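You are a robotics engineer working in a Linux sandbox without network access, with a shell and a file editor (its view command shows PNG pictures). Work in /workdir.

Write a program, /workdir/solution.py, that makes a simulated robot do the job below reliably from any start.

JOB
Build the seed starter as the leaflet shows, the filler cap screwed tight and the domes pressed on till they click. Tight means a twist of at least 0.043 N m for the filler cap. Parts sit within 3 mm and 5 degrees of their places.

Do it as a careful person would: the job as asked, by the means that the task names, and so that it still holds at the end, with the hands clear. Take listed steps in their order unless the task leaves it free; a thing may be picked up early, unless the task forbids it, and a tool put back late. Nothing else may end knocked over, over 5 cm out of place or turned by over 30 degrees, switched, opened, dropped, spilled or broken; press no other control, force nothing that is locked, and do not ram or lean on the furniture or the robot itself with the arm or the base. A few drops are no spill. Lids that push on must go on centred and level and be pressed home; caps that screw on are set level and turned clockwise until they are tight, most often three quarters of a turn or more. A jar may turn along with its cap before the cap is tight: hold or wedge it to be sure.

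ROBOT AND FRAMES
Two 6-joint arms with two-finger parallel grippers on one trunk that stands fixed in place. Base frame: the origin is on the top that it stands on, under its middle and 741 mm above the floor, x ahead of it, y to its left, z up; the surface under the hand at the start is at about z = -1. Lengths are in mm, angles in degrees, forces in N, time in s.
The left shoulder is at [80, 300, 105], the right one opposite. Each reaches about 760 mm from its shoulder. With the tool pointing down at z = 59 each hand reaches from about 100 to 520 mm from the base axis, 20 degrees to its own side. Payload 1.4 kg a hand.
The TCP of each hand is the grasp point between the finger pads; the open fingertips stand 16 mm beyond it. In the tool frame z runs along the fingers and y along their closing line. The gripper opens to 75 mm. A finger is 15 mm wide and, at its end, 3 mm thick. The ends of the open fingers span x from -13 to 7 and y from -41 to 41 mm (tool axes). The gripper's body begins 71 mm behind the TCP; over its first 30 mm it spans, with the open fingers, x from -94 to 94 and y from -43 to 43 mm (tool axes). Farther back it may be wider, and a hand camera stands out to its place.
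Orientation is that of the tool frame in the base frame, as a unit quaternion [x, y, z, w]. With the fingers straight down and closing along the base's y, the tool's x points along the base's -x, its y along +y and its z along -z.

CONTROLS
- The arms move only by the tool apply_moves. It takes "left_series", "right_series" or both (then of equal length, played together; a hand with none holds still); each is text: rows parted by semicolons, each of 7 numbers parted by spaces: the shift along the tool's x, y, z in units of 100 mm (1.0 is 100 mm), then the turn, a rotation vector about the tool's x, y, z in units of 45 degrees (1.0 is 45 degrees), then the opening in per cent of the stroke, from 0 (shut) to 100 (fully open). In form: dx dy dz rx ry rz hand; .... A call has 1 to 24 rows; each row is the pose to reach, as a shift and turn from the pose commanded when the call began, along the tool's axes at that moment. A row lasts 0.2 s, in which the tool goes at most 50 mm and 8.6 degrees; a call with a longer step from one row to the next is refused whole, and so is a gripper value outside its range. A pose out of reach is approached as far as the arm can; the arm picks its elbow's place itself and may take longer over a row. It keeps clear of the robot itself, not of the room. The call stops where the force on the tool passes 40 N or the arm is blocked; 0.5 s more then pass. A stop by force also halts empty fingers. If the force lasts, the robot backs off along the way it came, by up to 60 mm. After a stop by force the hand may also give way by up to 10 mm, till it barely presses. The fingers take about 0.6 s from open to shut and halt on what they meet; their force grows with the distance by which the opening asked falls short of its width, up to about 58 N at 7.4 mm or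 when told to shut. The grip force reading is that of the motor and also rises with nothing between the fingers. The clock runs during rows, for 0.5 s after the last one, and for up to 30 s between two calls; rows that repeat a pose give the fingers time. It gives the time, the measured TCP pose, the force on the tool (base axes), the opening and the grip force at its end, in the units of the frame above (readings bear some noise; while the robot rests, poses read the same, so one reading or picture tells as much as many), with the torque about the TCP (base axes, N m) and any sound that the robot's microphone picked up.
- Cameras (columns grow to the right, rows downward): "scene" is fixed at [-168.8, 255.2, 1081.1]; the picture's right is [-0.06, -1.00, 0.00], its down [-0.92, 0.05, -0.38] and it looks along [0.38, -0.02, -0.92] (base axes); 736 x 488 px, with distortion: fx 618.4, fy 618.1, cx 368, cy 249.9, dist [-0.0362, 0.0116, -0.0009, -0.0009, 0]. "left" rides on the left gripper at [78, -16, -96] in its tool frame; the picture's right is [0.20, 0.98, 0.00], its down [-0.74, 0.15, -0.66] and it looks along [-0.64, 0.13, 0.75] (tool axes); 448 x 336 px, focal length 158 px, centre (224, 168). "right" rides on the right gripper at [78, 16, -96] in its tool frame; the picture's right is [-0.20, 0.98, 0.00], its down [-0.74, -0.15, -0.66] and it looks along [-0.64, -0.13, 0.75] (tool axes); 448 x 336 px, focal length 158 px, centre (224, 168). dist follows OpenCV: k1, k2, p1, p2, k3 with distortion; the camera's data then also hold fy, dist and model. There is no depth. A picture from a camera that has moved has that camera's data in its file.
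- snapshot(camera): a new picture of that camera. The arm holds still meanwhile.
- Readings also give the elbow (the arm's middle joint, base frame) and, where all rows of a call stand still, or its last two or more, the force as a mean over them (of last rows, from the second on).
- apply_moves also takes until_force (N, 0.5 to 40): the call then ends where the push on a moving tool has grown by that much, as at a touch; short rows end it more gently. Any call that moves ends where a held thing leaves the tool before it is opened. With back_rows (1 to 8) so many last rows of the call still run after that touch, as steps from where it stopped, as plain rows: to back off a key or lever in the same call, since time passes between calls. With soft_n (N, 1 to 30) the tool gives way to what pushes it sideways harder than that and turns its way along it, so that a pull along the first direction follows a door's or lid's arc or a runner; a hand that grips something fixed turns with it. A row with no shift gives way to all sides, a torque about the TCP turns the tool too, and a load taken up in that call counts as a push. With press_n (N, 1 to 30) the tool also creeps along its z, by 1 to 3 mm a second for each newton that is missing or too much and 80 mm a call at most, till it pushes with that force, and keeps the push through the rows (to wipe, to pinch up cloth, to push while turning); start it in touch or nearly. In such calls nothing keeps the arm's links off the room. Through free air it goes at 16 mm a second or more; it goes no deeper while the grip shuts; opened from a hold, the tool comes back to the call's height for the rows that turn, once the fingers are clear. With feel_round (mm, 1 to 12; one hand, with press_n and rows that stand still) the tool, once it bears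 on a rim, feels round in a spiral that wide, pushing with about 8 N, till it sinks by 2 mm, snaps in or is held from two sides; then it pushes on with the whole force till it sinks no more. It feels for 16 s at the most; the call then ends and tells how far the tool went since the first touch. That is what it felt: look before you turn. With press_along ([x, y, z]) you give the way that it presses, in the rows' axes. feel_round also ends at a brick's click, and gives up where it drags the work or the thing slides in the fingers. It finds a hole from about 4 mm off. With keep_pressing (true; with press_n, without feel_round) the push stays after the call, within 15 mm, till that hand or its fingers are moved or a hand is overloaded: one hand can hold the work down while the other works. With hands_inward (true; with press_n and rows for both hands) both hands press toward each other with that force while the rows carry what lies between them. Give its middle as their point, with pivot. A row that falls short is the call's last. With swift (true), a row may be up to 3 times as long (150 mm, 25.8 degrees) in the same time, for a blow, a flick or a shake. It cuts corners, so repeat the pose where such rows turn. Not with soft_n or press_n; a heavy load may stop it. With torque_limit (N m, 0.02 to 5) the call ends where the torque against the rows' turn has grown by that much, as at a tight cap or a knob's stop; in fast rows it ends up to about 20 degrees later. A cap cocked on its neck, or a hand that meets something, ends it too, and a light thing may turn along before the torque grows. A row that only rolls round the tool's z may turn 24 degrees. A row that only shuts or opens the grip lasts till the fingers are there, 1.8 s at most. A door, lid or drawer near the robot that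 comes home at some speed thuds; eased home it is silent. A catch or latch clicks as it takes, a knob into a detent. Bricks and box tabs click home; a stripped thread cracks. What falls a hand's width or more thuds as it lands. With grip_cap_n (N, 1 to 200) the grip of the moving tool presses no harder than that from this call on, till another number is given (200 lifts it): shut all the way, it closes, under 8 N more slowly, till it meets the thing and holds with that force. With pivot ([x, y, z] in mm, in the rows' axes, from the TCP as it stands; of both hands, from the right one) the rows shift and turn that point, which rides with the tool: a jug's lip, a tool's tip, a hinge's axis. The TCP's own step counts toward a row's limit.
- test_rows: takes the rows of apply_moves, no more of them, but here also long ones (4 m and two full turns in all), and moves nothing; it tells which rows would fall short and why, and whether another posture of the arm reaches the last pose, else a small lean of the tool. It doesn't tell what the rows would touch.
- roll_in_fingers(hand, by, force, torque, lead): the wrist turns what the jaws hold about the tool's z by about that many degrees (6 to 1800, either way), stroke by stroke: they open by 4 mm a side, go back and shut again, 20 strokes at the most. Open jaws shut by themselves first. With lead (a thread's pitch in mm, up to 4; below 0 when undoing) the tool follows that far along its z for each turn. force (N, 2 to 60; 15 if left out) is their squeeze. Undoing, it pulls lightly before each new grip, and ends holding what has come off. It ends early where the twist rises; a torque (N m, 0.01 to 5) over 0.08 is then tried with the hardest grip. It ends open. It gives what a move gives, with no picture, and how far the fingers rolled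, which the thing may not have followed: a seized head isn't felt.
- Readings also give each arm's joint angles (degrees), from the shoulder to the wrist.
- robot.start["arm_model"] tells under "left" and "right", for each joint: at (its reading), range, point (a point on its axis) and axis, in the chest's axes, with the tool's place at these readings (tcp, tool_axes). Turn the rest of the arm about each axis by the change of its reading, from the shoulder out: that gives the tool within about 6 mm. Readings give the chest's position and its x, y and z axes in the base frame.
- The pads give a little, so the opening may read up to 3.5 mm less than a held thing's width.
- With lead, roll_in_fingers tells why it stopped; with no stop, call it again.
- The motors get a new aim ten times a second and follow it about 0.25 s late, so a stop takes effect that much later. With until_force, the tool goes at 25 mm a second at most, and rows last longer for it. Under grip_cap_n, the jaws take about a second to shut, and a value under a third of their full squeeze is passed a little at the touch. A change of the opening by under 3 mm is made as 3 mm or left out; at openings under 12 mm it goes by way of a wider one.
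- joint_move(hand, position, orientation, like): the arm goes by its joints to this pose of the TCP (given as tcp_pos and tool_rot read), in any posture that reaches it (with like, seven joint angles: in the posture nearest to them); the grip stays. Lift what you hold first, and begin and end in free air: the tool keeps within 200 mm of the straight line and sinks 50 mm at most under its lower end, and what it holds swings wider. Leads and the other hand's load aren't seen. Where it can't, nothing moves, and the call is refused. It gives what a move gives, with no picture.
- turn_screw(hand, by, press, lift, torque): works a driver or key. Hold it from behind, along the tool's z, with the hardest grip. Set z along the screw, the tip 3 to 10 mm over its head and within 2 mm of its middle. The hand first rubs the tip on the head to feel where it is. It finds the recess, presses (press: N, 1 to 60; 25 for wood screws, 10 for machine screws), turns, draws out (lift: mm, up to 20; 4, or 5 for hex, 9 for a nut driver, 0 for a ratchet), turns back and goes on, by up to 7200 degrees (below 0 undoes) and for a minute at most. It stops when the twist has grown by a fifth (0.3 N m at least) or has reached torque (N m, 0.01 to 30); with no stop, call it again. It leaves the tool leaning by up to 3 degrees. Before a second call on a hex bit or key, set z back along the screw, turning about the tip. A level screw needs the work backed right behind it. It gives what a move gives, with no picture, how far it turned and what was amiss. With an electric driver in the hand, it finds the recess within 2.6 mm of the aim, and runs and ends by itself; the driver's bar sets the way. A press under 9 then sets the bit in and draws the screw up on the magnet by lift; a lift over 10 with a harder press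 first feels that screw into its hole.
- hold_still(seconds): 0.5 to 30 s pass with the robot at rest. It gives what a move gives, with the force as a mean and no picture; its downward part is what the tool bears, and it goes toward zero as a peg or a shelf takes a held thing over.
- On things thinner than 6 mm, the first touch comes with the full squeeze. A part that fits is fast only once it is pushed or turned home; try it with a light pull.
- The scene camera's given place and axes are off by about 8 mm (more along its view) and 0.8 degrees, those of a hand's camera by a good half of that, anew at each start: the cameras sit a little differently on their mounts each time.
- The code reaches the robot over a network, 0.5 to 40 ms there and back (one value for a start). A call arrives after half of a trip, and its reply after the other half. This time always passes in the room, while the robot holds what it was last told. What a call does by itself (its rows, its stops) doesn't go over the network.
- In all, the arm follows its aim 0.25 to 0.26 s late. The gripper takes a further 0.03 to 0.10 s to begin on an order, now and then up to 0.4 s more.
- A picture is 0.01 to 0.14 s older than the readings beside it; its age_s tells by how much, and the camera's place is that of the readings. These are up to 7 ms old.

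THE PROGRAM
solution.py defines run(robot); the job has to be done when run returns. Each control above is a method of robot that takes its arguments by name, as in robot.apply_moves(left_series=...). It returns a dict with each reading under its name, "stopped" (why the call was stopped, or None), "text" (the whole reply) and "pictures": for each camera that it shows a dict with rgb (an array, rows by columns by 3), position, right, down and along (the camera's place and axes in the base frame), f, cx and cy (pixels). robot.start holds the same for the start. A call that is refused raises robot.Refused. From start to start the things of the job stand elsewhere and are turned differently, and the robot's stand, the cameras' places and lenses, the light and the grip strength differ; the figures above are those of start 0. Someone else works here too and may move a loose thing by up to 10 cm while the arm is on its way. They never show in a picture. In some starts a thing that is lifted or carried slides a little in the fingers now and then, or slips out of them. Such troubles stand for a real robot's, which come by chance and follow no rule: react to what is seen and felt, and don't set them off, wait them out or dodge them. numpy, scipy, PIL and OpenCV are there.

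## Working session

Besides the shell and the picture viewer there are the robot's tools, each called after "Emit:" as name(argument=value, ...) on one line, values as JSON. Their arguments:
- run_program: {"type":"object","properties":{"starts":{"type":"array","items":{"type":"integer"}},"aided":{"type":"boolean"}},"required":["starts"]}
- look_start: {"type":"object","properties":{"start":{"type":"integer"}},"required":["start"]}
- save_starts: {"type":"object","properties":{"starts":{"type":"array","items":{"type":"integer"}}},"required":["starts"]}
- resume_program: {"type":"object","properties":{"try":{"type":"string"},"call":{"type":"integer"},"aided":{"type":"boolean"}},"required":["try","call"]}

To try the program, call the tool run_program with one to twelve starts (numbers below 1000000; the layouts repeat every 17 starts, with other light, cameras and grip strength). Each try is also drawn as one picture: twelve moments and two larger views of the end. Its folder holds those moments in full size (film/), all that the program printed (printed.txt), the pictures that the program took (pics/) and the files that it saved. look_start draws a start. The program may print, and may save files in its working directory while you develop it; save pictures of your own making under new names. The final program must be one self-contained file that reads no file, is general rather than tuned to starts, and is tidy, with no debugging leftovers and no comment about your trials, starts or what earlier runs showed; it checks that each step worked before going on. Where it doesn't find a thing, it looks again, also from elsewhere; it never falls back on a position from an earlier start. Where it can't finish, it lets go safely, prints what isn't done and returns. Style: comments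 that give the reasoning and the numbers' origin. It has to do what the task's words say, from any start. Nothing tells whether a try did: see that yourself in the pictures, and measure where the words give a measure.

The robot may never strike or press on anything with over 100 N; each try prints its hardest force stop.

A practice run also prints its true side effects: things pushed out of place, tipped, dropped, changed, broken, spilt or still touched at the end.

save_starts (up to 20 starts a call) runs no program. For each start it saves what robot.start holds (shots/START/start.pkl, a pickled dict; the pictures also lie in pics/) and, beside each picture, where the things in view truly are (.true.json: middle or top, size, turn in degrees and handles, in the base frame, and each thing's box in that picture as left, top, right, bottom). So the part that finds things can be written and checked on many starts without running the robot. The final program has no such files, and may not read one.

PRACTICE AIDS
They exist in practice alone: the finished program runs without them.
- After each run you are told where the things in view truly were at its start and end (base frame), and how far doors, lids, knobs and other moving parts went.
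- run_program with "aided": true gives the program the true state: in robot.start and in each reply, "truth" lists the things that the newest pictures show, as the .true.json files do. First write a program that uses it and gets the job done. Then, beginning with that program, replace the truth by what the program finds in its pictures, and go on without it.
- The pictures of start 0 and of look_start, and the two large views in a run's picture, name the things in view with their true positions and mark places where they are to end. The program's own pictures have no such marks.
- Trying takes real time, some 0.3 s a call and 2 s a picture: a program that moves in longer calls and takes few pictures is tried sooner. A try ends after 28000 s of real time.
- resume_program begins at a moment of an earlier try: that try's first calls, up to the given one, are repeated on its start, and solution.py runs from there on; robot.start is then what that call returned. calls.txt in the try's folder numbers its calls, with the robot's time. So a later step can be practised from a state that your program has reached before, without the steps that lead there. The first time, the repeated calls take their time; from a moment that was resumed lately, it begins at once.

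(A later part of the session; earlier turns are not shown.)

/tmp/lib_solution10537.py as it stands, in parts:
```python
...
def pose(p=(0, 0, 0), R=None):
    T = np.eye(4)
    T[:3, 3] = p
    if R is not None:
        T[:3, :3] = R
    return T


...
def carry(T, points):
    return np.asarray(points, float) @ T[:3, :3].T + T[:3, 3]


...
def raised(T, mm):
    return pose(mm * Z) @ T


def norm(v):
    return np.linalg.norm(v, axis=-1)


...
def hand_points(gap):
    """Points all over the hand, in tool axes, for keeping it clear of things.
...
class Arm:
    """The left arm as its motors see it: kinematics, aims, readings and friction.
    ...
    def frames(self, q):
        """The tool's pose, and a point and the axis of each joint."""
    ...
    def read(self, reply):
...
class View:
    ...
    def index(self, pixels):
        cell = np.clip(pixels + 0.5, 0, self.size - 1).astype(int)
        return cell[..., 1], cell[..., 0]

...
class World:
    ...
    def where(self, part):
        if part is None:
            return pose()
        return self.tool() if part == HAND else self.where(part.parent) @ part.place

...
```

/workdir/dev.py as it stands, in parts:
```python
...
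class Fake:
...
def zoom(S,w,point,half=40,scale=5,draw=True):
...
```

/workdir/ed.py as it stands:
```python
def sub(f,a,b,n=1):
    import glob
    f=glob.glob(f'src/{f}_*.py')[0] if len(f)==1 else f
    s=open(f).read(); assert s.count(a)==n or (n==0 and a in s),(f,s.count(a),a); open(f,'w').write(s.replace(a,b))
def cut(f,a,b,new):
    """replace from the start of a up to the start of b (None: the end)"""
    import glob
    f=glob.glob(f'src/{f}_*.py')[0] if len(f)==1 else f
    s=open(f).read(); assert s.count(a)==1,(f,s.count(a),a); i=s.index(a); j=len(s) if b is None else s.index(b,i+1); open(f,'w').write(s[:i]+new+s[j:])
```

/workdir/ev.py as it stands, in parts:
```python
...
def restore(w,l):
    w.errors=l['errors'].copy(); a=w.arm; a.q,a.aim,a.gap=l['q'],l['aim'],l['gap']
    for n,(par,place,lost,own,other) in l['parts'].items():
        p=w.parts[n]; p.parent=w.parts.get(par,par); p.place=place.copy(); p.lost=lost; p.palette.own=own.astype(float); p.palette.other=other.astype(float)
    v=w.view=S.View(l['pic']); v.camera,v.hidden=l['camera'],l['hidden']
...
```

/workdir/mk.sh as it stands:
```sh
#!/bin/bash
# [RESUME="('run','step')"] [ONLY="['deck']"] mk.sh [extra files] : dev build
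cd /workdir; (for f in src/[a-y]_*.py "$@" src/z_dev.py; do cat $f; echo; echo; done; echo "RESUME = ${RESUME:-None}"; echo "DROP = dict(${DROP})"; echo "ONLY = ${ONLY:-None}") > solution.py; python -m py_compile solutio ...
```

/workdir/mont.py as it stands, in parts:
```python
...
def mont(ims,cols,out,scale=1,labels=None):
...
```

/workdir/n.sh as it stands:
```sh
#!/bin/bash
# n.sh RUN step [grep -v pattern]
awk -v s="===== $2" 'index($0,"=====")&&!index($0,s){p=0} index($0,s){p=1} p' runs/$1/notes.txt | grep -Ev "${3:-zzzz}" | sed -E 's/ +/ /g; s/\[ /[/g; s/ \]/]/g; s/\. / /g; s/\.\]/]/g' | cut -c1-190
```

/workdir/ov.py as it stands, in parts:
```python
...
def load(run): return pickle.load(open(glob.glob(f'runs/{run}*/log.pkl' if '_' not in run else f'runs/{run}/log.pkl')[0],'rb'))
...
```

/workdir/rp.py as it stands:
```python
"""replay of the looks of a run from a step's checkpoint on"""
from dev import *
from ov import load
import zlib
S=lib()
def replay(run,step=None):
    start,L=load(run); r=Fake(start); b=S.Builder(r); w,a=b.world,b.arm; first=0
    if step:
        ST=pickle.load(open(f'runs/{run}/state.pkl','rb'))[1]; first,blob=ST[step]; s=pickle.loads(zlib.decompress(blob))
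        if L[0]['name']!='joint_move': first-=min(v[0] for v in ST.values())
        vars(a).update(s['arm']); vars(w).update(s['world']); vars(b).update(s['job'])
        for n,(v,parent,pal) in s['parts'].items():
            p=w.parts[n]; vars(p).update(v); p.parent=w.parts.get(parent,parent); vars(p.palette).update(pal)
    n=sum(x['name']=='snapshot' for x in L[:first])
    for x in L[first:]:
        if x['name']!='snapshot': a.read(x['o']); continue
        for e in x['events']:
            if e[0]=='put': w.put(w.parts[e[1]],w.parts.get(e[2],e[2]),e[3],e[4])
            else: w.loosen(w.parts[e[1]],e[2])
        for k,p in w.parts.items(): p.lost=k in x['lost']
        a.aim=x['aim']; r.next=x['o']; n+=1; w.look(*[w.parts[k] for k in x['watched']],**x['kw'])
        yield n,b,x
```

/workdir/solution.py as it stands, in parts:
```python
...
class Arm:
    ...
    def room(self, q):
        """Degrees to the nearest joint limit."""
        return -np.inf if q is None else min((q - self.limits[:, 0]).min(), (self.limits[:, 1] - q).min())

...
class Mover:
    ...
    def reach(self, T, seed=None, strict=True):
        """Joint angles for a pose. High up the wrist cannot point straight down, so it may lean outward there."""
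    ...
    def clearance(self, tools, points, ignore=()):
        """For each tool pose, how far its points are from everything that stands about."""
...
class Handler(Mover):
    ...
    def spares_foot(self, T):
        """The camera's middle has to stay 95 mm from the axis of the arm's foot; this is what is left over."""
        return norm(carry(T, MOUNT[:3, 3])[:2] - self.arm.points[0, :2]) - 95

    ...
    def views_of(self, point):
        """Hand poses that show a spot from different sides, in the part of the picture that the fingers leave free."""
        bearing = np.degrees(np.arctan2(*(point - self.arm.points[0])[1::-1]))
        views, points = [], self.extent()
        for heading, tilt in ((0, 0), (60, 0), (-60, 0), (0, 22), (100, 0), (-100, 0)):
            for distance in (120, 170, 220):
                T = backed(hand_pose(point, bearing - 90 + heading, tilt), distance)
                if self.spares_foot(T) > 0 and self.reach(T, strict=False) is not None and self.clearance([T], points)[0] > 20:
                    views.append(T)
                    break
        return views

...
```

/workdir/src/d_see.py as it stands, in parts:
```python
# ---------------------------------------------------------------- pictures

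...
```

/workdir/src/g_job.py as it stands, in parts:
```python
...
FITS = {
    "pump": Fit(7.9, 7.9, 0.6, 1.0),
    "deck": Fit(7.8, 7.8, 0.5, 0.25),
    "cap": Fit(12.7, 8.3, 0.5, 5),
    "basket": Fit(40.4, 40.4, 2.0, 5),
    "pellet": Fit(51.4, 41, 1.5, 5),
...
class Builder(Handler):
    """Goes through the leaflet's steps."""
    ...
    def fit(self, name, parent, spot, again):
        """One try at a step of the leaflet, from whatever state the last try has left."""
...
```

```bash
cd /workdir && grep -vE 'guess|settle' runs/037_start63/notes.txt | cut -c1-170 | tail -n +71 | head -24; grep -l "robot's body" runs/*/notes.txt; cat > /tmp/s.py <<'P'
from rp import *
np.set_printoptions(precision=0)
for f in sorted(glob.glob('runs/*/notes.txt')):
    if "robot's body" not in open(f).read(): continue
    run=f.split('/')[1]; start,L=load(run); a=S.Arm(Fake(start))
    for i,x in enumerate(L):
        if any('out of reach' in k and "body" in str(v) for k,v in x['o'].items()):
            a.read(x['o']); T,P,ax=a.frames(a.q); H=S.carry(T,S.hand_points(a.gap)); 
            r=S.norm(H[:,:2]-P[0,:2]); k=r.argmin()
            u=P[2]-P[1]; t=np.clip((H-P[1])@u/(u@u),0,1); du=S.norm(H-P[1]-t[:,None]*u); j=du.argmin()
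            print(run,i,a.q,'tcp',T[:3,3],'foot',r[k].round(),H[k],S.hand_points(a.gap)[k],'upper',du[j].round(),t[j].round(2),S.hand_points(a.gap)[j],'elbow',P[2])
print(a.points,a.limits)
P
PYTHONPATH=.:$PYTHONPATH python /tmp/s.py
```

```text
[83] further the pose is out of reach
[83] further the pose is out of reach
[83] further the pose is out of reach
[83] ===== purple basket call 289
[83] route by None
[87] look#28 0.80 purple basket:90/0.87/0.89 | err [-4.2 -6.7  1.8] true 191 587 46 tilt 1 yaw -77
[91] grip 41.35 [-65.6  20.5  94.7  65.3  91.2  -2.2]
[94] realign purple basket 0.77 1.22 1.24 [1.8 3.9 0.4 0.1 0.1 0.4]
[94] look#29 0.82 | err [-2.4 -3.5  0.3] true 192 590 32 tilt 0 yaw -76
[94] at purple basket 157.94 0.73 0.92
[96] look#30 0.82 | err [-2.4 -2.9  0.4] true 192 590 32 tilt 0 yaw -76
[96] at purple basket 176.45 0.72 0.95
[103] look#31 0.82 purple basket:151/0.70/0.95 | err [-1. -1. -0.] true 191 588 84 tilt 0 yaw -76
[103] in hand [ 1.  -0.9  0.4 -0.  -1.1 -0.3] 45.50
[105] look#32 0.84 purple basket:152/0.70/0.95 | err [-1.1 -0.6  0.4] true 345 456 129 tilt 0 yaw -76
[105] at deck 244.67 0.89 0.80
[107] look#33 0.83 purple basket:152/0.70/0.96 | err [-0.1 -0.1 -0.1] true 344 456 114 tilt 0 yaw -76
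[109] look#34 0.83 purple basket:152/0.68/0.96 | err [-0.1 -0.9 -0.1] true 344 457 104 tilt 2 yaw -75
[109] probe -4.36 [-0.7  0.1  1.9]
[111] lowered -0.14 [-1.4 -1.1  4.8]
[115] look#35 0.85 | err [-0.2 -0.   0.1] true 344 456 70 tilt 0 yaw -75
[115] at purple basket 156.54 0.80 0.97
[115] sits 0.80 0.28 0.01
runs/024_start34/notes.txt
runs/037_start63/notes.txt
024_start34 107 [-49. -45. 153.  35.  51. -38.] tcp [246. 388.  75.] foot 63.0 [ 88. 357.  76.] [  98.  -38. -122.] upper 51.0 0.0 [  78.  -38. -122.] elbow [-49. 173. 291.]
024_start34 110 [-55. -46. 150.  45.  48. -44.] tcp [230. 388.  86.] foot 59.0 [ 71. 358.  90.] [  98.  -38. -122.] upper 43.0 0.0 [  78.  -38. -122.] elbow [-38. 161. 288.]
024_start34 113 [-55. -46. 149.  46.  48. -45.] tcp [229. 388.  90.] foot 59.0 [ 70. 359.  93.] [  98.  -38. -122.] upper 44.0 0.0 [  78.  -38. -122.] elbow [-37. 159. 287.]
024_start34 115 [-57. -47. 147.  49.  46. -48.] tcp [226. 387. 101.] foot 61.0 [ 67. 360. 101.] [  98.  -38. -122.] upper 44.0 0.0 [  98.  -38. -122.] elbow [-34. 156. 286.]
024_start34 119 [-47. -46. 153.  34.  53. -36.] tcp [248. 386.  74.] foot 63.0 [ 90. 355.  76.] [  98.  -38. -122.] upper 51.0 0.0 [  78.  -38. -122.] elbow [-54. 177. 290.]
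024_start34 122 [-51. -47. 151.  41.  51. -40.] tcp [236. 387.  85.] foot 57.0 [ 78. 355.  88.] [  98.  -38. -122.] upper 43.0 0.0 [  98.  -38. -122.] elbow [-48. 164. 285.]
024_start34 125 [-53. -47. 151.  42.  50. -41.] tcp [234. 387.  86.] foot 57.0 [ 76. 355.  88.] [  98.  -38. -122.] upper 42.0 0.0 [  78.  -38. -122.] elbow [-46. 162. 284.]
024_start34 128 [-53. -47. 150.  43.  50. -42.] tcp [233. 387.  89.] foot 58.0 [ 75. 357.  91.] [  98.  -38. -122.] upper 43.0 0.0 [  98.  -38. -122.] elbow [-45. 161. 284.]
024_start34 132 [-48. -45. 153.  35.  52. -37.] tcp [247. 387.  72.] foot 63.0 [ 89. 356.  76.] [  98.  -38. -122.] upper 51.0 0.0 [  78.  -38. -122.] elbow [-51. 177. 293.]
024_start34 135 [-50. -46. 151.  40.  51. -39.] tcp [237. 385.  80.] foot 57.0 [ 79. 354.  86.] [  98.  -38. -122.] upper 43.0 0.0 [  78.  -38. -122.] elbow [-49. 169. 289.]
024_start34 138 [-50. -46. 151.  41.  51. -39.] tcp [237. 385.  80.] foot 57.0 [ 79. 354.  86.] [  98.  -38. -122.] upper 43.0 0.0 [  78.  -38. -122.] elbow [-49. 169. 288.]
024_start34 141 [-50. -46. 151.  41.  51. -39.] tcp [237. 385.  80.] foot 57.0 [ 79. 354.  86.] [  98.  -38. -122.] upper 43.0 0.0 [  78.  -38. -122.] elbow [-49. 169. 288.]
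024_start34 143 [-50. -46. 151.  41.  51. -39.] tcp [237. 385.  80.] foot 57.0 [ 79. 354.  86.] [  98.  -38. -122.] upper 43.0 0.0 [  78.  -38. -122.] elbow [-49. 169. 288.]
024_start34 146 [-50. -46. 151.  41.  51. -39.] tcp [237. 385.  80.] foot 57.0 [ 79. 354.  86.] [  98.  -38. -122.] upper 43.0 0.0 [  78.  -38. -122.] elbow [-49. 169. 288.]
024_start34 149 [-50. -46. 151.  41.  51. -39.] tcp [237. 385.  80.] foot 57.0 [ 79. 354.  86.] [  98.  -38. -122.] upper 43.0 0.0 [  78.  -38. -122.] elbow [-49. 169. 288.]
024_start34 152 [-50. -46. 151.  41.  51. -39.] tcp [237. 385.  80.] foot 57.0 [ 79. 353.  86.] [  98.  -38. -122.] upper 43.0 0.0 [  78.  -38. -122.] elbow [-49. 169. 288.]
024_start34 154 [-50. -46. 151.  41.  51. -39.] tcp [237. 384.  81.] foot 57.0 [ 79. 354.  86.] [  98.  -38. -122.] upper 43.0 0.0 [  78.  -38. -122.] elbow [-50. 169. 287.]
024_start34 157 [-50. -47. 151.  41.  51. -39.] tcp [237. 385.  82.] foot 57.0 [ 79. 354.  86.] [  98.  -38. -122.] upper 43.0 0.0 [  78.  -38. -122.] elbow [-50. 168. 286.]
024_start34 160 [-50. -47. 151.  41.  51. -39.] tcp [237. 385.  82.] foot 57.0 [ 79. 354.  86.] [  98.  -38. -122.] upper 43.0 0.0 [  78.  -38. -122.] elbow [-50. 167. 286.]
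024_start34 163 [-50. -47. 151.  41.  51. -39.] tcp [237. 385.  82.] foot 57.0 [ 79. 354.  86.] [  98.  -38. -122.] upper 43.0 0.0 [  78.  -38. -122.] elbow [-50. 167. 286.]
037_start63 42 [ 39. -30. 128.  82.  88.  44.] tcp [122. 202. 121.] foot 60.0 [110. 266. 186.] [  8.  63. -67.] upper 57.0 0.0 [ 6. 42.  6.] elbow [-26. 369. 334.]
037_start63 52 [ 37. -29. 127.  82.  88.  44.] tcp [125. 204. 122.] foot 60.0 [111. 267. 187.] [  8.  63. -67.] upper 58.0 0.0 [ 6. 42.  6.] elbow [-27. 366. 335.]
037_start63 80 [-23.  -4. 127.  86.  84. -37.] tcp [141. 344.  89.] foot 60.0 [ 77. 357. 202.] [ 98. -38. -76.] upper 51.0 0.0 [  6. -26.  16.] elbow [ 61. 301. 368.]
037_start63 82 [-22.  -9. 127.  86.  84. -36.] tcp [142. 343.  95.] foot 54.0 [ 71. 352. 204.] [ 98. -38. -76.] upper 51.0 0.33 [ 78. -38. -76.] elbow [ 42. 293. 366.]
[[ 60. 300.  64.]
 [ 80. 300. 105.]
 [191. 299. 345.]
 [443. 296. 356.]
 [483. 296. 282.]
 [443. 295. 246.]] [[-148.  173.]
 [ -39.  118.]
 [   2.  175.]
 [ -88.   88.]
 [   2.  178.]
 [-118.  118.]]
```

```bash
cd /workdir && cat > /tmp/s.py <<'P'
from rp import *
np.set_printoptions(precision=0)
for f in sorted(glob.glob('runs/0[23][1357]*/log.pkl')):
    run=f.split('/')[1]; start,L=load(run); a=S.Arm(Fake(start)); R=[]
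    for i,x in enumerate(L):
        if x['name']=='apply_moves' and not any('out of reach' in k for k in x['o']):
            a.read(x['o']); T,P,ax=a.frames(a.q); hp=S.hand_points(a.gap); H=S.carry(T,hp); 
            r=S.norm(H[:,:2]-P[0,:2]); k=r.argmin()
            u=P[2]-P[1]; t=np.clip((H-P[1])@u/(u@u),0,1); du=S.norm(H-P[1]-t[:,None]*u)
            R.append((round(r[k]),round(H[k,2]),round(du.min()),i))
    print(run,sorted(R)[:3],min(r[2] for r in R))
P
PYTHONPATH=.:$PYTHONPATH python /tmp/s.py; cat dryall.sh; cat dry.py | head -60
```

```text
021_start22 [(83, 215, 94, 5), (90, 242, 86, 1), (94, 136, 82, 43)] 82
021_start24 [(82, 214, 94, 5), (90, 244, 86, 1), (109, 195, 99, 43)] 86
021_start25 [(78, 106, 61, 45), (78, 125, 62, 43), (78, 129, 63, 47)] 61
021_start26 [(77, 121, 60, 46), (77, 121, 61, 47), (77, 122, 60, 45)] 60
021_start27 [(72, 124, 55, 49), (72, 125, 54, 48), (72, 127, 54, 47)] 54
021_start28 [(82, 211, 94, 5), (87, 245, 85, 1), (109, 129, 91, 215)] 85
023_start26 [(89, 244, 86, 1), (97, 141, 87, 54), (98, 129, 86, 58)] 85
023_start27 [(61, 122, 46, 42), (61, 142, 50, 40), (62, 103, 44, 44)] 44
023_start29 [(84, 208, 95, 5), (85, 245, 84, 1), (87, 138, 73, 200)] 72
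023_start32 [(77, 270, 80, 61), (89, 247, 86, 1), (96, 107, 78, 54)] 78
025_start36 [(80, 107, 61, 65), (80, 108, 61, 64), (80, 108, 61, 66)] 61
025_start37 [(78, 206, 89, 5), (84, 142, 69, 46), (84, 143, 69, 42)] 69
025_start38 [(89, 244, 86, 1), (109, 103, 90, 42), (109, 103, 91, 41)] 86
025_start39 [(82, 214, 93, 5), (86, 245, 85, 1), (92, 166, 81, 60)] 81
025_start40 [(80, 104, 61, 73), (81, 122, 63, 71), (81, 141, 66, 69)] 61
025_start41 [(82, 214, 93, 5), (88, 246, 85, 1), (94, 224, 104, 53)] 85
025_start42 [(76, 106, 59, 79), (76, 143, 64, 72), (77, 105, 59, 80)] 59
025_start45 [(80, 209, 91, 5), (89, 247, 86, 1), (105, 217, 94, 198)] 86
027_start43 [(87, 245, 85, 1), (98, 142, 87, 47), (99, 128, 88, 49)] 85
027_start44 [(90, 243, 87, 1), (95, 188, 90, 181), (96, 135, 83, 180)] 82
027_start46 [(83, 209, 95, 5), (87, 140, 73, 184), (87, 140, 73, 185)] 71
027_start48 [(80, 107, 64, 44), (80, 107, 64, 45), (80, 107, 64, 46)] 64
027_start49 [(88, 243, 85, 1), (94, 106, 75, 58), (94, 107, 75, 55)] 75
027_start50 [(79, 182, 65, 37), (80, 148, 62, 41), (80, 148, 62, 42)] 62
027_start51 [(75, 145, 62, 45), (76, 105, 57, 51), (76, 106, 57, 50)] 57
027_start52 [(87, 244, 86, 1), (91, 206, 81, 189), (91, 225, 85, 167)] 75
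031_start52 [(139, 277, 145, 146), (140, 277, 147, 113), (140, 279, 145, 124)] 131
033_start52 [(166, 298, 119, 47), (175, 280, 159, 148), (193, 308, 128, 94)] 119
035_start53 [(78, 106, 59, 52), (78, 130, 61, 55), (79, 103, 60, 53)] 59
035_start54 [(79, 204, 89, 5), (82, 168, 69, 46), (83, 140, 68, 45)] 67
035_start55 [(88, 245, 85, 1), (89, 205, 87, 130), (92, 185, 85, 132)] 84
035_start56 [(84, 213, 94, 5), (89, 244, 86, 1), (90, 174, 80, 209)] 79
035_start57 [(80, 103, 61, 46), (80, 191, 74, 211), (81, 102, 62, 47)] 61
035_start58 [(81, 214, 92, 5), (89, 245, 85, 1), (104, 136, 86, 216)] 85
035_start59 [(53, 223, 68, 71), (60, 187, 62, 68), (61, 187, 62, 69)] 59
035_start60 [(87, 247, 85, 1), (92, 192, 90, 58), (95, 142, 85, 67)] 85
035_start61 [(82, 190, 76, 178), (83, 136, 67, 177), (83, 157, 70, 174)] 67
035_start62 [(78, 214, 93, 5), (90, 242, 86, 1), (102, 251, 120, 275)] 86
035_start63 [(80, 213, 94, 5), (87, 192, 82, 213), (88, 138, 74, 212)] 73
035_start64 [(84, 213, 97, 5), (90, 245, 86, 1), (96, 187, 88, 203)] 86
037_start63 [(52, 215, 71, 55), (52, 217, 72, 45), (58, 187, 53, 64)] 51
export OMP_NUM_THREADS=1 OPENBLAS_NUM_THREADS=1; (python dry.py 0 1 2 3 4 5 6 7 8 >/tmp/a.txt 2>&1 & python dry.py 9 10 11 12 13 14 15 16 > /tmp/b.txt 2>&1; wait); cat /tmp/a.txt /tmp/b.txt | grep -v -E 'is built|calls' | uniq | sed "s/turn round/tr/g; s/route //g; s/'//g" | cut -c1-200 | head -30
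"""dry run of the planner on an ideal arm"""
import sys,time,pickle,numpy as np
import solution as S
from ov import load
start=load('015_start1')[0]; lay=np.load('layouts.npy')
class Offline:
    Refused=KeyError
    def __init__(s): s.start=start; s.a=S.Arm(s); s.q=s.a.q.copy(); s.aim=s.q.copy(); s.gap=75; s.rows=0
    def go(s,aim):
        s.aim=aim; l=s.a.lag(s.q,1); s.q=np.clip(s.q,aim-l,aim+l)
    def reply(s):
        T=s.a.tool(s.q)
        return {'left_joint angles':np.insert(s.q,2,0),'left_tcp_pos':T[:3,3],'left_tool_rot':S.Rotation.from_matrix(T[:3,:3]).as_quat(),'left_finger_gap':s.gap,'left_force':[0,0,0],'left_moment':[0,0,0],'stopped':None}
    def joint_move(s,like,**k): s.go(np.array(like)[S.JOINTS]); return s.reply()
    def apply_moves(s,left_series,**k):
        T=s.a.tool(s.aim)
        for r in left_series.split(';'):
            v=np.array(r.split(),float); s.go(s.a.solve(T@S.pose(v[:3]*100,S.turn(np.radians(v[3:6]*45))),s.aim)); s.rows+=1
        s.gap=max(v[6]*.75,W[0] if v[6]==0 else 0)
        return s.reply()
W=[0]
_shut=S.Handler.shut_on
def shut(m,p,width): W[0]=width; _shut(m,p,width)
S.Handler.shut_on=shut
S.Builder.press=lambda b,*a: setattr(b.arm,"sounds","snap") or True
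S.TIGHT=-1; S.Mover.push=lambda *a,**k: None
_la=S.Handler.look_at
def la(m,p):
    if p.kind=='cap' and p.parent is not m.world.board: p.place[2,3]=18
    _la(m,p)
S.Handler.look_at=la
def look(w,*a,first=False,**k):
    if first:
        cx,cy,z,yaw,k=L; k*=240/250; d=np.zeros(len(w.doubt)); d[42]=k-w.scale; w.shift(d)
        w.board.place=S.pose((cx,cy,0),S.rz(yaw))@S.pose((0,-11.6*k,0)); w.errors[38]=-z
    for p in w.parts.values(): p.shown=50; p.edge_match=p.colour_match=1.
    return 1.
S.World.look=look
S.say=lambda *a: (S.note(*a), print(*a) if ':' in str(a[0]) else 0)
for s in map(int,sys.argv[1:] if __name__=='__main__' else []):
    L=lay[s]; S.LOG.clear(); S.NOTES.clear(); r=Offline(); S.run(r)
    print(s,r.rows,min(float(n.split()[2]) for n in S.NOTES if ' grip ' in n),[n[:22] for n in S.NOTES if 'turn round' in n or 'route' in n])
    open('/tmp/notes.txt','w').write('\n'.join(S.NOTES))
```

```bash
cd /workdir && cat > /tmp/e.py <<'P'
from ed import *
sub('f','''                if self.spares_foot(T) > 0 and self.reach(T, strict=False) is not None and self.clearance([T], points)[0] > 20:''','''                # Within 65 mm of the axis of the arm's foot, the open hand may meet the shoulder.
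                off_foot = norm(carry(T, points)[:, :2] - self.arm.points[0, :2]).min() > 65
                if off_foot and self.reach(T, strict=False) is not None and self.clearance([T], points)[0] > 20:''')
sub('c','''        return -np.inf if q is None else min((q - self.limits[:, 0]).min(), (self.limits[:, 1] - q).min())''','''        return min((q - self.limits[:, 0]).min(), (self.limits[:, 1] - q).min())''')
P
PYTHONPATH=. python /tmp/e.py; grep -n "arm.room\|self.room" src/*.py; DROP="pump='any',cap='any',**{'yellow basket':'any','pellet 2':'any','dome 2':'any'}" ./mk.sh; tail -3 solution.py
```

```text
src/e_move.py:38:        return -np.inf if q is None else self.arm.room(q - self.world.joint_error(q, 0))
src/e_move.py:45:            if self.room(q) > 1.8:
src/e_move.py:47:            lean += max(0.2, 0.6 * (2 - self.room(q)))
src/e_move.py:142:            if (clear(path) > least[[i for i, _ in stops]]).all() and min(map(self.room, path[1:])) > 0:
src/f_hand.py:66:            if clear.min() > 0.5 and foot > 0 and self.room(q := self.solve(T)) > 2:
src/f_hand.py:67:                room = min(self.room(q), self.room(self.solve(raised(T, rise), q)))
RESUME = None
DROP = dict(pump='any',cap='any',**{'yellow basket':'any','pellet 2':'any','dome 2':'any'})
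ONLY = None
```

```bash
cd /workdir && ONLY="['pump','deck','basket','pellet','dome']" DROP="pump='any',deck='any',**{'orange basket':'any','pellet 2':'any','dome 2':'any'}" ./mk.sh
```

```text
(no output)
```

Emit:
run_program(starts=[36,37,38,39], aided=true)

```text
start 36: the program ran to its end; ended at 3099 s after 1151 calls; force stops 0; side effects: none; picture: runs/038_start36/film.png
truly, at the start (base frame, mm): mini pump middle [179.0, 608.0, 35.0], turned -86.0 degrees; pod deck middle [205.0, 419.0, 19.0], turned -86.0 degrees; yellow pod basket middle [207.0, 234.0, 32.0], turned -86.0 degrees; peat pellet middle [302.0, 241.0, 32.0], turned -86.0 degrees; purple pod basket middle [212.0, 168.0, 32.0], turned -86.0 degrees; peat pellet middle [307.0, 175.0, 32.0], turned -86.0 degrees; orange pod basket middle [217.0, 102.0, 32.0], turned -86.0 degrees; peat pellet middle [312.0, 109.0, 32.0], turned -86.0 degrees; lamp mast middle [379.0, 623.0, 103.0], turned -86.0 degrees; lamp head middle [272.0, 708.0, 17.0], turned -176.0 degrees; filler cap middle [269.0, 615.0, 10.0], turned -86.0 degrees; pod dome middle [397.0, 248.0, 18.0], turned -86.0 degrees; pod dome middle [401.0, 182.0, 18.0], turned -86.0 degrees; pod dome middle [406.0, 116.0, 18.0], turned -86.0 degrees; planter tank middle [360.0, 431.0, 40.0], turned -86.0 degrees; potting board middle [293.0, 426.0, 19.0], turned -86.0 degrees
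truly, at the end (base frame, mm): mini pump middle [355.0, 341.0, 48.0], turned -6.0 degrees; pod deck middle [348.0, 430.0, 88.0], turned -86.0 degrees; yellow pod basket middle [340.0, 517.0, 71.0], turned -70.0 degrees; peat pellet middle [340.0, 517.0, 76.0], turned -40.0 degrees; purple pod basket middle [345.0, 455.0, 71.0], turned -72.0 degrees; peat pellet middle [346.0, 455.0, 77.0], turned -69.0 degrees; orange pod basket middle [271.0, 121.0, 31.0], turned -38.0 degrees; peat pellet middle [174.0, 667.0, 16.0], turned -116.0 degrees; lamp mast middle [379.0, 623.0, 103.0], turned -86.0 degrees; lamp head middle [319.0, 675.0, 17.0], turned -178.0 degrees; filler cap middle [269.0, 615.0, 10.0], turned -86.0 degrees; pod dome middle [340.0, 518.0, 108.0], turned 79.0 degrees; pod dome middle [345.0, 455.0, 108.0], turned 178.0 degrees; pod dome middle [406.0, 116.0, 18.0], turned -86.0 degrees; linen napkin middle [353.0, -92.0, 10.0], its own corners [[373.0, -76.0, -6.0], [397.0, -173.0, -3.0], [417.0, -166.0, 15.0], [356.0, 41.0, -6.0]], 28% lying open; guest tray leaflet middle [602.0, -103.0, 126.0], turned -86.0 degrees
[23] dropping pump 0.41
pump: let fall for practice
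pump: the pump is not where it was
pump: the pump is not where it was
pump: the pump does not come to rest at its depth
pump: the pump does not come to rest at its depth
pump: the pump is not where it was
pump: the pump is not where it was
pump: the pump is not where it was
[416] dropping deck 0.62
deck: let fall for practice
[510] dropping orange basket 0.32
orange basket: let fall for practice
orange basket: there is no way to take the orange basket
orange basket: there is no way to take the orange basket
orange basket: there is no way to take the orange basket
orange basket: there is no way to take the orange basket
orange basket: there is no way to take the orange basket
orange basket: there is no way to take the orange basket
orange basket: there is no way to take the orange basket
[628] dropping pellet 2 0.54
pellet 2: let fall for practice
pellet 3: the pellet 3 does not come to rest at its depth
pellet 3: the pellet 3 is not where it was
pellet 3: there is no way to take the pellet 3
pellet 3: there is no way to take the pellet 3
pellet 3: there is no way to take the pellet 3
pellet 3: there is no way to take the pellet 3
pellet 3: the pellet 3 does not stay as it is set down
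pellet 3: the pellet 3 does not stay as it is set down
[1024] dropping dome 2 0.39
dome 2: let fall for practice
dome 3: there is no way to take the dome 3
dome 3: there is no way to take the dome 3
dome 3: there is no way to take the dome 3
dome 3: there is no way to take the dome 3
dome 3: there is no way to take the dome 3
dome 3: there is no way to take the dome 3
dome 3: there is no way to take the dome 3
dome 3: there is no way to take the dome 3
The seed starter is built.
1151 calls 335 pics 4532 s cpu 1384

start 37: the program ran to its end; ended at 4166 s after 1200 calls; force stops 0; side effects: none; picture: runs/038_start37/film.png
truly, at the start (base frame, mm): mini pump middle [167.0, 602.0, 30.0], turned -83.0 degrees; pod deck middle [200.0, 425.0, 15.0], turned -83.0 degrees; yellow pod basket middle [210.0, 249.0, 28.0], turned -83.0 degrees; peat pellet middle [300.0, 260.0, 27.0], turned -83.0 degrees; purple pod basket middle [218.0, 187.0, 28.0], turned -83.0 degrees; peat pellet middle [307.0, 198.0, 27.0], turned -83.0 degrees; orange pod basket middle [225.0, 125.0, 28.0], turned -83.0 degrees; peat pellet middle [315.0, 136.0, 27.0], turned -83.0 degrees; lamp head middle [251.0, 702.0, 13.0], turned -173.0 degrees; filler cap middle [252.0, 613.0, 7.0], turned -83.0 degrees; pod dome middle [389.0, 271.0, 14.0], turned -83.0 degrees; pod dome middle [397.0, 209.0, 14.0], turned -83.0 degrees; pod dome middle [404.0, 147.0, 14.0], turned -83.0 degrees; planter tank middle [346.0, 443.0, 35.0], turned -83.0 degrees; potting board middle [283.0, 435.0, 15.0], turned -83.0 degrees; seed starter leaflet middle [557.0, 442.0, 124.0], turned -83.0 degrees
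truly, at the end (base frame, mm): mini pump middle [348.0, 435.0, 22.0], turned 4.0 degrees; pod deck middle [335.0, 442.0, 79.0], turned -83.0 degrees; yellow pod basket middle [323.0, 523.0, 64.0], turned 22.0 degrees; peat pellet middle [323.0, 524.0, 69.0], turned -38.0 degrees; purple pod basket middle [331.0, 465.0, 64.0], turned 52.0 degrees; peat pellet middle [332.0, 309.0, 12.0], turned 32.0 degrees; orange pod basket middle [365.0, 294.0, 19.0], turned -29.0 degrees; peat pellet middle [160.0, 656.0, 12.0], turned 95.0 degrees; lamp mast middle [356.0, 625.0, 95.0], turned -83.0 degrees; lamp head middle [251.0, 702.0, 13.0], turned -173.0 degrees; filler cap middle [252.0, 612.0, 7.0], turned -83.0 degrees; pod dome middle [323.0, 523.0, 99.0], turned -10.0 degrees; pod dome middle [480.0, 163.0, 7.0], turned -95.0 degrees; pod dome middle [402.0, 142.0, 14.0], turned -88.0 degrees; linen napkin middle [367.0, -80.0, 8.0], its own corners [[387.0, -63.0, -8.0], [415.0, -158.0, -6.0], [435.0, -150.0, 12.0], [364.0, 54.0, -8.0]], 28% lying open; guest tray leaflet middle [616.0, -79.0, 124.0], turned -83.0 degrees
[23] dropping pump 0.73
pump: let fall for practice
pump: there is no way to take the pump
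pump: there is no way to take the pump
pump: there is no way to take the pump
pump: there is no way to take the pump
pump: there is no way to take the pump
pump: there is no way to take the pump
pump: there is no way to take the pump
[126] dropping deck 0.78
deck: let fall for practice
[216] dropping orange basket 0.40
orange basket: let fall for practice
orange basket: there is no way to take the orange basket
orange basket: there is no way to take the orange basket
orange basket: there is no way to take the orange basket
orange basket: there is no way to take the orange basket
orange basket: there is no way to take the orange basket
orange basket: there is no way to take the orange basket
orange basket: there is no way to take the orange basket
[336] dropping pellet 2 0.47
pellet 2: let fall for practice
pellet 2: there is no way to take the pellet 2
pellet 2: there is no way to take the pellet 2
pellet 2: there is no way to take the pellet 2
pellet 2: there is no way to take the pellet 2
pellet 2: there is no way to take the pellet 2
pellet 2: there is no way to take the pellet 2
pellet 2: there is no way to take the pellet 2
pellet 3: the pellet 3 does not stay as it is set down
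pellet 3: the pellet 3 does not stay as it is set down
pellet 3: the pellet 3 does not stay as it is set down
pellet 3: the pellet 3 does not stay as it is set down
pellet 3: the pellet 3 does not stay as it is set down
pellet 3: the pellet 3 does not stay as it is set down
pellet 3: the pellet 3 does not stay as it is set down
pellet 3: the pellet 3 does not stay as it is set down
[1027] dropping dome 2 0.43
dome 2: let fall for practice
dome 2: there is no way to take the dome 2
dome 2: there is no way to take the dome 2
dome 2: there is no way to take the dome 2
dome 2: there is no way to take the dome 2
dome 2: there is no way to take the dome 2
dome 2: there is no way to take the dome 2
dome 2: there is no way to take the dome 2
dome 3: there is no way to take the dome 3
dome 3: there is no way to take the dome 3
dome 3: there is no way to take the dome 3
dome 3: there is no way to take the dome 3
dome 3: there is no way to take the dome 3
dome 3: there is no way to take the dome 3
dome 3: there is no way to take the dome 3
dome 3: there is no way to take the dome 3
The seed starter is built.
1200 calls 370 pics 6316 s cpu 2655

start 38: the program ran to its end; ended at 2124 s after 1057 calls; force stops 2, the hardest at 54 N; side effects: none; picture: runs/038_start38/film.png
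truly, at the start (base frame, mm): mini pump middle [256.0, 523.0, 35.0], turned -96.0 degrees; pod deck middle [247.0, 333.0, 19.0], turned -96.0 degrees; yellow pod basket middle [215.0, 152.0, 33.0], turned -96.0 degrees; peat pellet middle [309.0, 142.0, 32.0], turned -96.0 degrees; purple pod basket middle [208.0, 87.0, 33.0], turned -96.0 degrees; peat pellet middle [302.0, 76.0, 32.0], turned -96.0 degrees; orange pod basket middle [201.0, 21.0, 33.0], turned -96.0 degrees; peat pellet middle [295.0, 11.0, 32.0], turned -96.0 degrees; lamp mast middle [453.0, 501.0, 103.0], turned -96.0 degrees; lamp head middle [365.0, 604.0, 17.0], turned 174.0 degrees; filler cap middle [345.0, 513.0, 11.0], turned -96.0 degrees; pod dome middle [403.0, 131.0, 19.0], turned -96.0 degrees; pod dome middle [396.0, 66.0, 19.0], turned -96.0 degrees; pod dome middle [389.0, 1.0, 19.0], turned -96.0 degrees; planter tank middle [400.0, 317.0, 41.0], turned -96.0 degrees; potting board middle [334.0, 324.0, 20.0], turned -96.0 degrees
truly, at the end (base frame, mm): pod deck middle [388.0, 318.0, 87.0], turned -96.0 degrees; yellow pod basket middle [397.0, 404.0, 71.0], turned -21.0 degrees; peat pellet middle [396.0, 404.0, 76.0], turned -34.0 degrees; purple pod basket middle [392.0, 344.0, 71.0], turned 46.0 degrees; peat pellet middle [369.0, 118.0, 16.0], turned 156.0 degrees; orange pod basket middle [383.0, 283.0, 71.0], turned -83.0 degrees; peat pellet middle [382.0, 284.0, 76.0], turned -50.0 degrees; lamp mast middle [454.0, 501.0, 103.0], turned -96.0 degrees; lamp head middle [365.0, 604.0, 17.0], turned 174.0 degrees; filler cap middle [345.0, 513.0, 11.0], turned -96.0 degrees; pod dome middle [397.0, 404.0, 108.0], turned -86.0 degrees; pod dome middle [388.0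, 347.0, 112.0], turned 138.0 degrees; pod dome middle [383.0, 283.0, 108.0], turned -109.0 degrees; guest tray leaflet middle [541.0, -252.0, 127.0], turned -96.0 degrees; linen napkin middle [298.0, -196.0, 11.0], its own corners [[321.0, -185.0, -5.0], [327.0, -283.0, -3.0], [348.0, -280.0, 15.0], [325.0, -66.0, -5.0]], 28% lying open; planter tank middle [400.0, 317.0, 41.0], turned -96.0 degrees
[23] dropping pump 0.18
pump: let fall for practice
pump: the pump does not come to rest at its depth
[103] dropping deck 0.47
deck: let fall for practice
deck: there is no way to take the deck
[221] dropping orange basket 0.10
orange basket: let fall for practice
[282] dropping pellet 2 0.45
pellet 2: let fall for practice
pellet 2: there is no way to take the pellet 2
pellet 2: there is no way to take the pellet 2
pellet 2: there is no way to take the pellet 2
pellet 2: there is no way to take the pellet 2
pellet 2: there is no way to take the pellet 2
pellet 2: there is no way to take the pellet 2
pellet 2: there is no way to take the pellet 2
[422] dropping dome 2 0.24
dome 2: let fall for practice
dome 2: the dome 2 does not go in
dome 2: the dome 2 has not clicked
dome 2: the move was cut short: stopped in row 5 (left hand): the force on the tool passed its limit at 40 N (the readings are from after the stop); the commanded pose is now the measured one
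dome 2: the dome 2 has not clicked
dome 2: the dome 2 does not go in
dome 2: the dome 2 has not clicked
dome 2: the dome 2 has not clicked
The seed starter is built.
1057 calls 318 pics 3526 s cpu 575

start 39: the program ran to its end; ended at 3714 s after 1207 calls; force stops 0; side effects: none; picture: runs/038_start39/film.png
truly, at the start (base frame, mm): mini pump middle [147.0, 551.0, 38.0], turned -85.0 degrees; pod deck middle [173.0, 371.0, 23.0], turned -85.0 degrees; yellow pod basket middle [177.0, 194.0, 36.0], turned -85.0 degrees; peat pellet middle [267.0, 202.0, 35.0], turned -85.0 degrees; purple pod basket middle [182.0, 131.0, 36.0], turned -85.0 degrees; peat pellet middle [273.0, 139.0, 35.0], turned -85.0 degrees; orange pod basket middle [188.0, 69.0, 36.0], turned -85.0 degrees; peat pellet middle [278.0, 76.0, 35.0], turned -85.0 degrees; lamp head middle [234.0, 648.0, 21.0], turned -175.0 degrees; pod dome middle [358.0, 209.0, 22.0], turned -85.0 degrees; pod dome middle [363.0, 147.0, 22.0], turned -85.0 degrees; pod dome middle [368.0, 84.0, 22.0], turned -85.0 degrees; planter tank middle [321.0, 384.0, 43.0], turned -85.0 degrees; seed starter leaflet middle [521.0, 427.0, 132.0], turned -85.0 degrees; potting board middle [257.0, 378.0, 23.0], turned -85.0 degrees; linen napkin middle [322.0, -139.0, 16.0], its own corners [[342.0, -123.0, 0.0], [367.0, -219.0, 2.0], [388.0, -212.0, 20.0], [324.0, -6.0, 0.0]], 28% lying open
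truly, at the end (base frame, mm): mini pump middle [315.0, 302.0, 44.0], turned 94.0 degrees; pod deck middle [309.0, 385.0, 88.0], turned -86.0 degrees; yellow pod basket middle [301.0, 469.0, 72.0], turned 50.0 degrees; peat pellet middle [300.0, 470.0, 77.0], turned -25.0 degrees; purple pod basket middle [307.0, 410.0, 72.0], turned 34.0 degrees; peat pellet middle [306.0, 410.0, 77.0], turned -31.0 degrees; orange pod basket middle [424.0, 348.0, 30.0], turned -123.0 degrees; peat pellet middle [140.0, 603.0, 19.0], turned 97.0 degrees; lamp mast middle [337.0, 567.0, 103.0], turned -85.0 degrees; lamp head middle [234.0, 648.0, 21.0], turned -175.0 degrees; filler cap middle [233.0, 554.0, 15.0], turned -85.0 degrees; pod dome middle [301.0, 469.0, 108.0], turned 2.0 degrees; pod dome middle [307.0, 410.0, 108.0], turned 2.0 degrees; pod dome middle [368.0, 84.0, 22.0], turned -85.0 degrees; linen napkin middle [322.0, -139.0, 16.0], its own corners [[342.0, -123.0, 0.0], [367.0, -219.0, 2.0], [388.0, -212.0, 20.0], [324.0, -6.0, 0.0]], 28% lying open; guest tray leaflet middle [571.0, -147.0, 132.0], turned -85.0 degrees
[24] dropping pump 0.47
pump: let fall for practice
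pump: there is no way to take the pump
pump: the pump is not where it was
pump: the pump is not where it was
pump: the pose is out of reach
[211] dropping deck 0.56
deck: let fall for practice
[375] dropping orange basket 0.71
orange basket: let fall for practice
orange basket: there is no way to take the orange basket
orange basket: there is no way to take the orange basket
orange basket: there is no way to take the orange basket
orange basket: there is no way to take the orange basket
orange basket: there is no way to take the orange basket
orange basket: there is no way to take the orange basket
orange basket: there is no way to take the orange basket
[495] dropping pellet 2 0.38
pellet 2: let fall for practice
pellet 3: the pellet 3 does not stay as it is set down
pellet 3: the pellet 3 does not stay as it is set down
pellet 3: the pellet 3 does not stay as it is set down
pellet 3: it has slipped from the fingers
pellet 3: it has slipped from the fingers
pellet 3: the pellet 3 does not stay as it is set down
pellet 3: the pellet 3 does not stay as it is set down
pellet 3: the pellet 3 does not stay as it is set down
[1077] dropping dome 2 0.13
dome 2: let fall for practice
dome 3: there is no way to take the dome 3
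dome 3: there is no way to take the dome 3
dome 3: there is no way to take the dome 3
dome 3: there is no way to take the dome 3
dome 3: there is no way to take the dome 3
dome 3: there is no way to take the dome 3
dome 3: there is no way to take the dome 3
dome 3: there is no way to take the dome 3
The seed starter is built.
1207 calls 347 pics 5483 s cpu 1915
```

```bash
cd /workdir; cat > /tmp/s.py <<'P'
from rp import *
np.set_printoptions(precision=0)
for f in sorted(glob.glob('runs/*/notes.txt')):
    if "slipped" not in open(f).read(): continue
    run=f.split('/')[1]; start,L=load(run); a=S.Arm(Fake(start)); focus=None; g=None
    for i,x in enumerate(L):
        focus=x.get('focus',focus)
        if 'grip_cap_n' in x['kw']: g=x['o']; gi=i
        if 'left the tool' in str(x['o'].get('stopped')) and g:
            print(run,i,focus,i-gi,round(x['o']['clock']-g['clock'],1),x['o']['stopped'][8:18],len(x['kw']['left_series'].split(';')),np.array(x['o']['left_tcp_pos'])-g['left_tcp_pos'],x['o'].get('heard'))
P
PYTHONPATH=.:$PYTHONPATH python /tmp/s.py; for r in 36 37 38 39; do echo $r; for p in pump 'orange basket' 'pellet 2' 'dome 2'; do echo -n " $p: "; ./n.sh 038_start$r "$p" 'guess|settle' | grep -A12 -m1 'sighted' | grep -E 'sighted [12]|err' | head -2 | sed 's/.*|//; s/^\[[0-9]*\] //' | tr -s ' ' | tr '\n' ' '; echo; done; done
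```

```text
022_start29 48 deck 3 6.5 in row 14  23 [ 84.   8. 102.] None
023_start32 55 deck 1 2.2 in row 8 ( 9 [ 1. -2. 28.] None
025_start41 47 deck 1 2.2 in row 9 ( 9 [ 2. -1. 29.] None
027_start46 208 orange basket 1 2.3 in row 8 ( 13 [ 2.  1. 40.] None
027_start52 174 purple basket 1 3.3 in row 13  13 [ 1.  2. 53.] None
035_start59 68 deck 3 4.9 in row 6 ( 24 [ 7.  2. 64.] None
035_start62 272 pellet 1 3 4.8 in row 6 ( 23 [15. 28. 78.] None
035_start63 215 purple basket 3 8.4 in row 15  24 [ 88.  83. 107.] None
035_start64 69 deck 3 7.8 in row 18  24 [116.   8. 108.] None
038_start39 769 pellet 3 1 2.2 in row 9 ( 9 [ 2. -2. 28.] None
038_start39 835 pellet 3 1 3.0 in row 9 ( 9 [ 4. -0. 29.] None
36
 pump: sighted 1 board [222.2 607.9 32] 0 -24 True  err [-0.7 0.6 -0.6] true 218 604 35 tilt 0 yaw -10 
 orange basket: sighted 1 board [274.8 129.7 28.6] 47 52 False sighted 2 board [274.5 129.9 28.7] 47 56 False 
 pellet 2: sighted 1 deck [394 381 94.3] 85 143 True  err [0.8 0.4 -1.3] true 388 377 97 tilt 84 yaw -38 
 dome 2: sighted 1 board [424.8 280 15.8] 0 40 True  err [0 0.2 -0.9] true 420 277 18 tilt 0 yaw -38 
37
 pump: sighted 1 tank [340.9 429.9 21.3] 89 -144 True  err [0 0.3 -1.3] true 348 435 22 tilt 90 yaw 0 
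 orange basket: sighted 1 board [353.6 292.1 18.9] 72 -46 True  err [-1.6 -0.8 -0] true 363 299 18 tilt 74 yaw -23 
 pellet 2: sighted 1 board [191.6 178.1 117.7] 173 -141 False sighted 1 board [207.4 250.9 67.8] 0 27 True 
 dome 2: sighted 1 board [470.8 155.2 5.6] 179 -122 True  err [-1.7 1.2 -2.3] true 480 163 7 tilt 171 yaw -95 
38
 pump: sighted 1 board [273.7 516.4 32] 0 -3 True  err [0 0.8 0.4] true 276 518 35 tilt 0 yaw -100 
 orange basket: sighted 1 board [198.3 18.1 29.7] 0 2 True  err [-0 -1 -0.1] true 201 21 33 tilt 0 yaw -96 
 pellet 2: sighted 1 board [366.9 115.7 12.1] 86 17 True  err [0.3 -0.9 -0.7] true 370 118 16 tilt 84 yaw -173 
 dome 2: sighted 1 board [462.6 119 25.9] 1 12 False sighted 2 board [462.4 119.1 26.2] 2 12 False 
39
 pump: sighted 1 board [61 321.2 5.3] 89 -4 True sighted 2 board [63.4 323.1 7.9] 89 -34 True 
 orange basket: sighted 1 board [437.4 358.9 10.4] 72 -42 True  err [24.9 13.2 -13.9] true 425 344 31 tilt 124 yaw -126 
 pellet 2: sighted 1 board [318.1 227.6 27.3] 34 22 False sighted 2 board [318.2 227.7 27.1] 34 22 False 
 dome 2: sighted 1 board [363.8 163.3 13.3] 5 0 False  err [1.9 0.6 -2.1] true 374 161 22 tilt 0 yaw -81 
```

```bash
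cd /workdir && cat > stuck.py <<'P'
"""save the planner's state at the first 'no way to take' of a step: stuck.py RUN:step ..."""
from rp import *
import re
os.makedirs('stuck',exist_ok=True)
def dump(w):
    return dict(errors=w.errors.copy(),parts={n:(getattr(p.parent,'name',p.parent),p.place.copy(),p.lost,p.palette.own.astype('f4'),p.palette.other.astype('f4')) for n,p in w.parts.items()},
      q=w.arm.q.copy(),aim=w.arm.aim.copy(),gap=w.arm.gap,camera=w.view.camera,hidden=w.view.hidden)
for a in sys.argv[1:]:
    run,_,step=a.partition(':'); t=open(f'runs/{run}/notes.txt').read(); t=t[:t.index(f'{step}: there is no way')]
    last=int(re.findall(r'look#(\d+)',t)[-1])
    for n,b,x in replay(run,step):
        if n==last: break
    open(f'stuck/{run}_{step.replace(" ","")}.z','wb').write(zlib.compress(pickle.dumps((load(run)[0],step,dict(pic=x['o']['pictures']['left'],**dump(b.world))))))
    print(run,step,last,b.world.parts[step].lost)
P
printf '%s\n' '038_start36:orange basket' '038_start37:orange basket' '038_start39:orange basket' '038_start37:pellet 2' '038_start38:pellet 2' '038_start37:pump' '038_start37:dome 2' '038_start38:deck' '038_start39:pump' | xargs -d '\n' -P 2 -n 1 env OMP_NUM_THREADS=1 python stuck.py
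```

```text
038_start37 orange basket 76 False
038_start36 orange basket 151 False
038_start39 orange basket 114 False
038_start37 pellet 2 124 False
038_start38 pellet 2 96 False
038_start37 dome 2 318 False
038_start37 pump 15 False
038_start38 deck 39 False
038_start39 pump 16 False
```

```bash
cd /workdir && cat > sk.py <<'P'
from ev import *
def stuck(f):
    start,step,l=pickle.loads(zlib.decompress(open(f,'rb').read())); b=S.Builder(Fake(start)); restore(b.world,l); w=b.world; p=w.parts[step]
    for q in w.parts.values(): q.shown=50; q.edge_match=q.colour_match=1
    _,parent,spot=[s for s in S.STEPS if s[0]==step][0]; fit=S.FITS[p.kind]
    goal=S.raised(w.where(w.parts[parent])@S.pose(np.array(spot)*w.scale),(fit.depth-fit.lowered)*w.scale+2)
    return b,w,p,goal
if __name__=='__main__':
    ims=[];fs=sorted(glob.glob('stuck/*.z'))
    for f in fs:
        b,w,p,goal=stuck(f); ims.append(zoom(S,w,w.spot(p,p.box.mean(0))[:3,3],65,3,False))
    mont(ims,3,'v/a.png',1,[f[15:-2] for f in fs])
P
python sk.py
```

```text
(no output)
```

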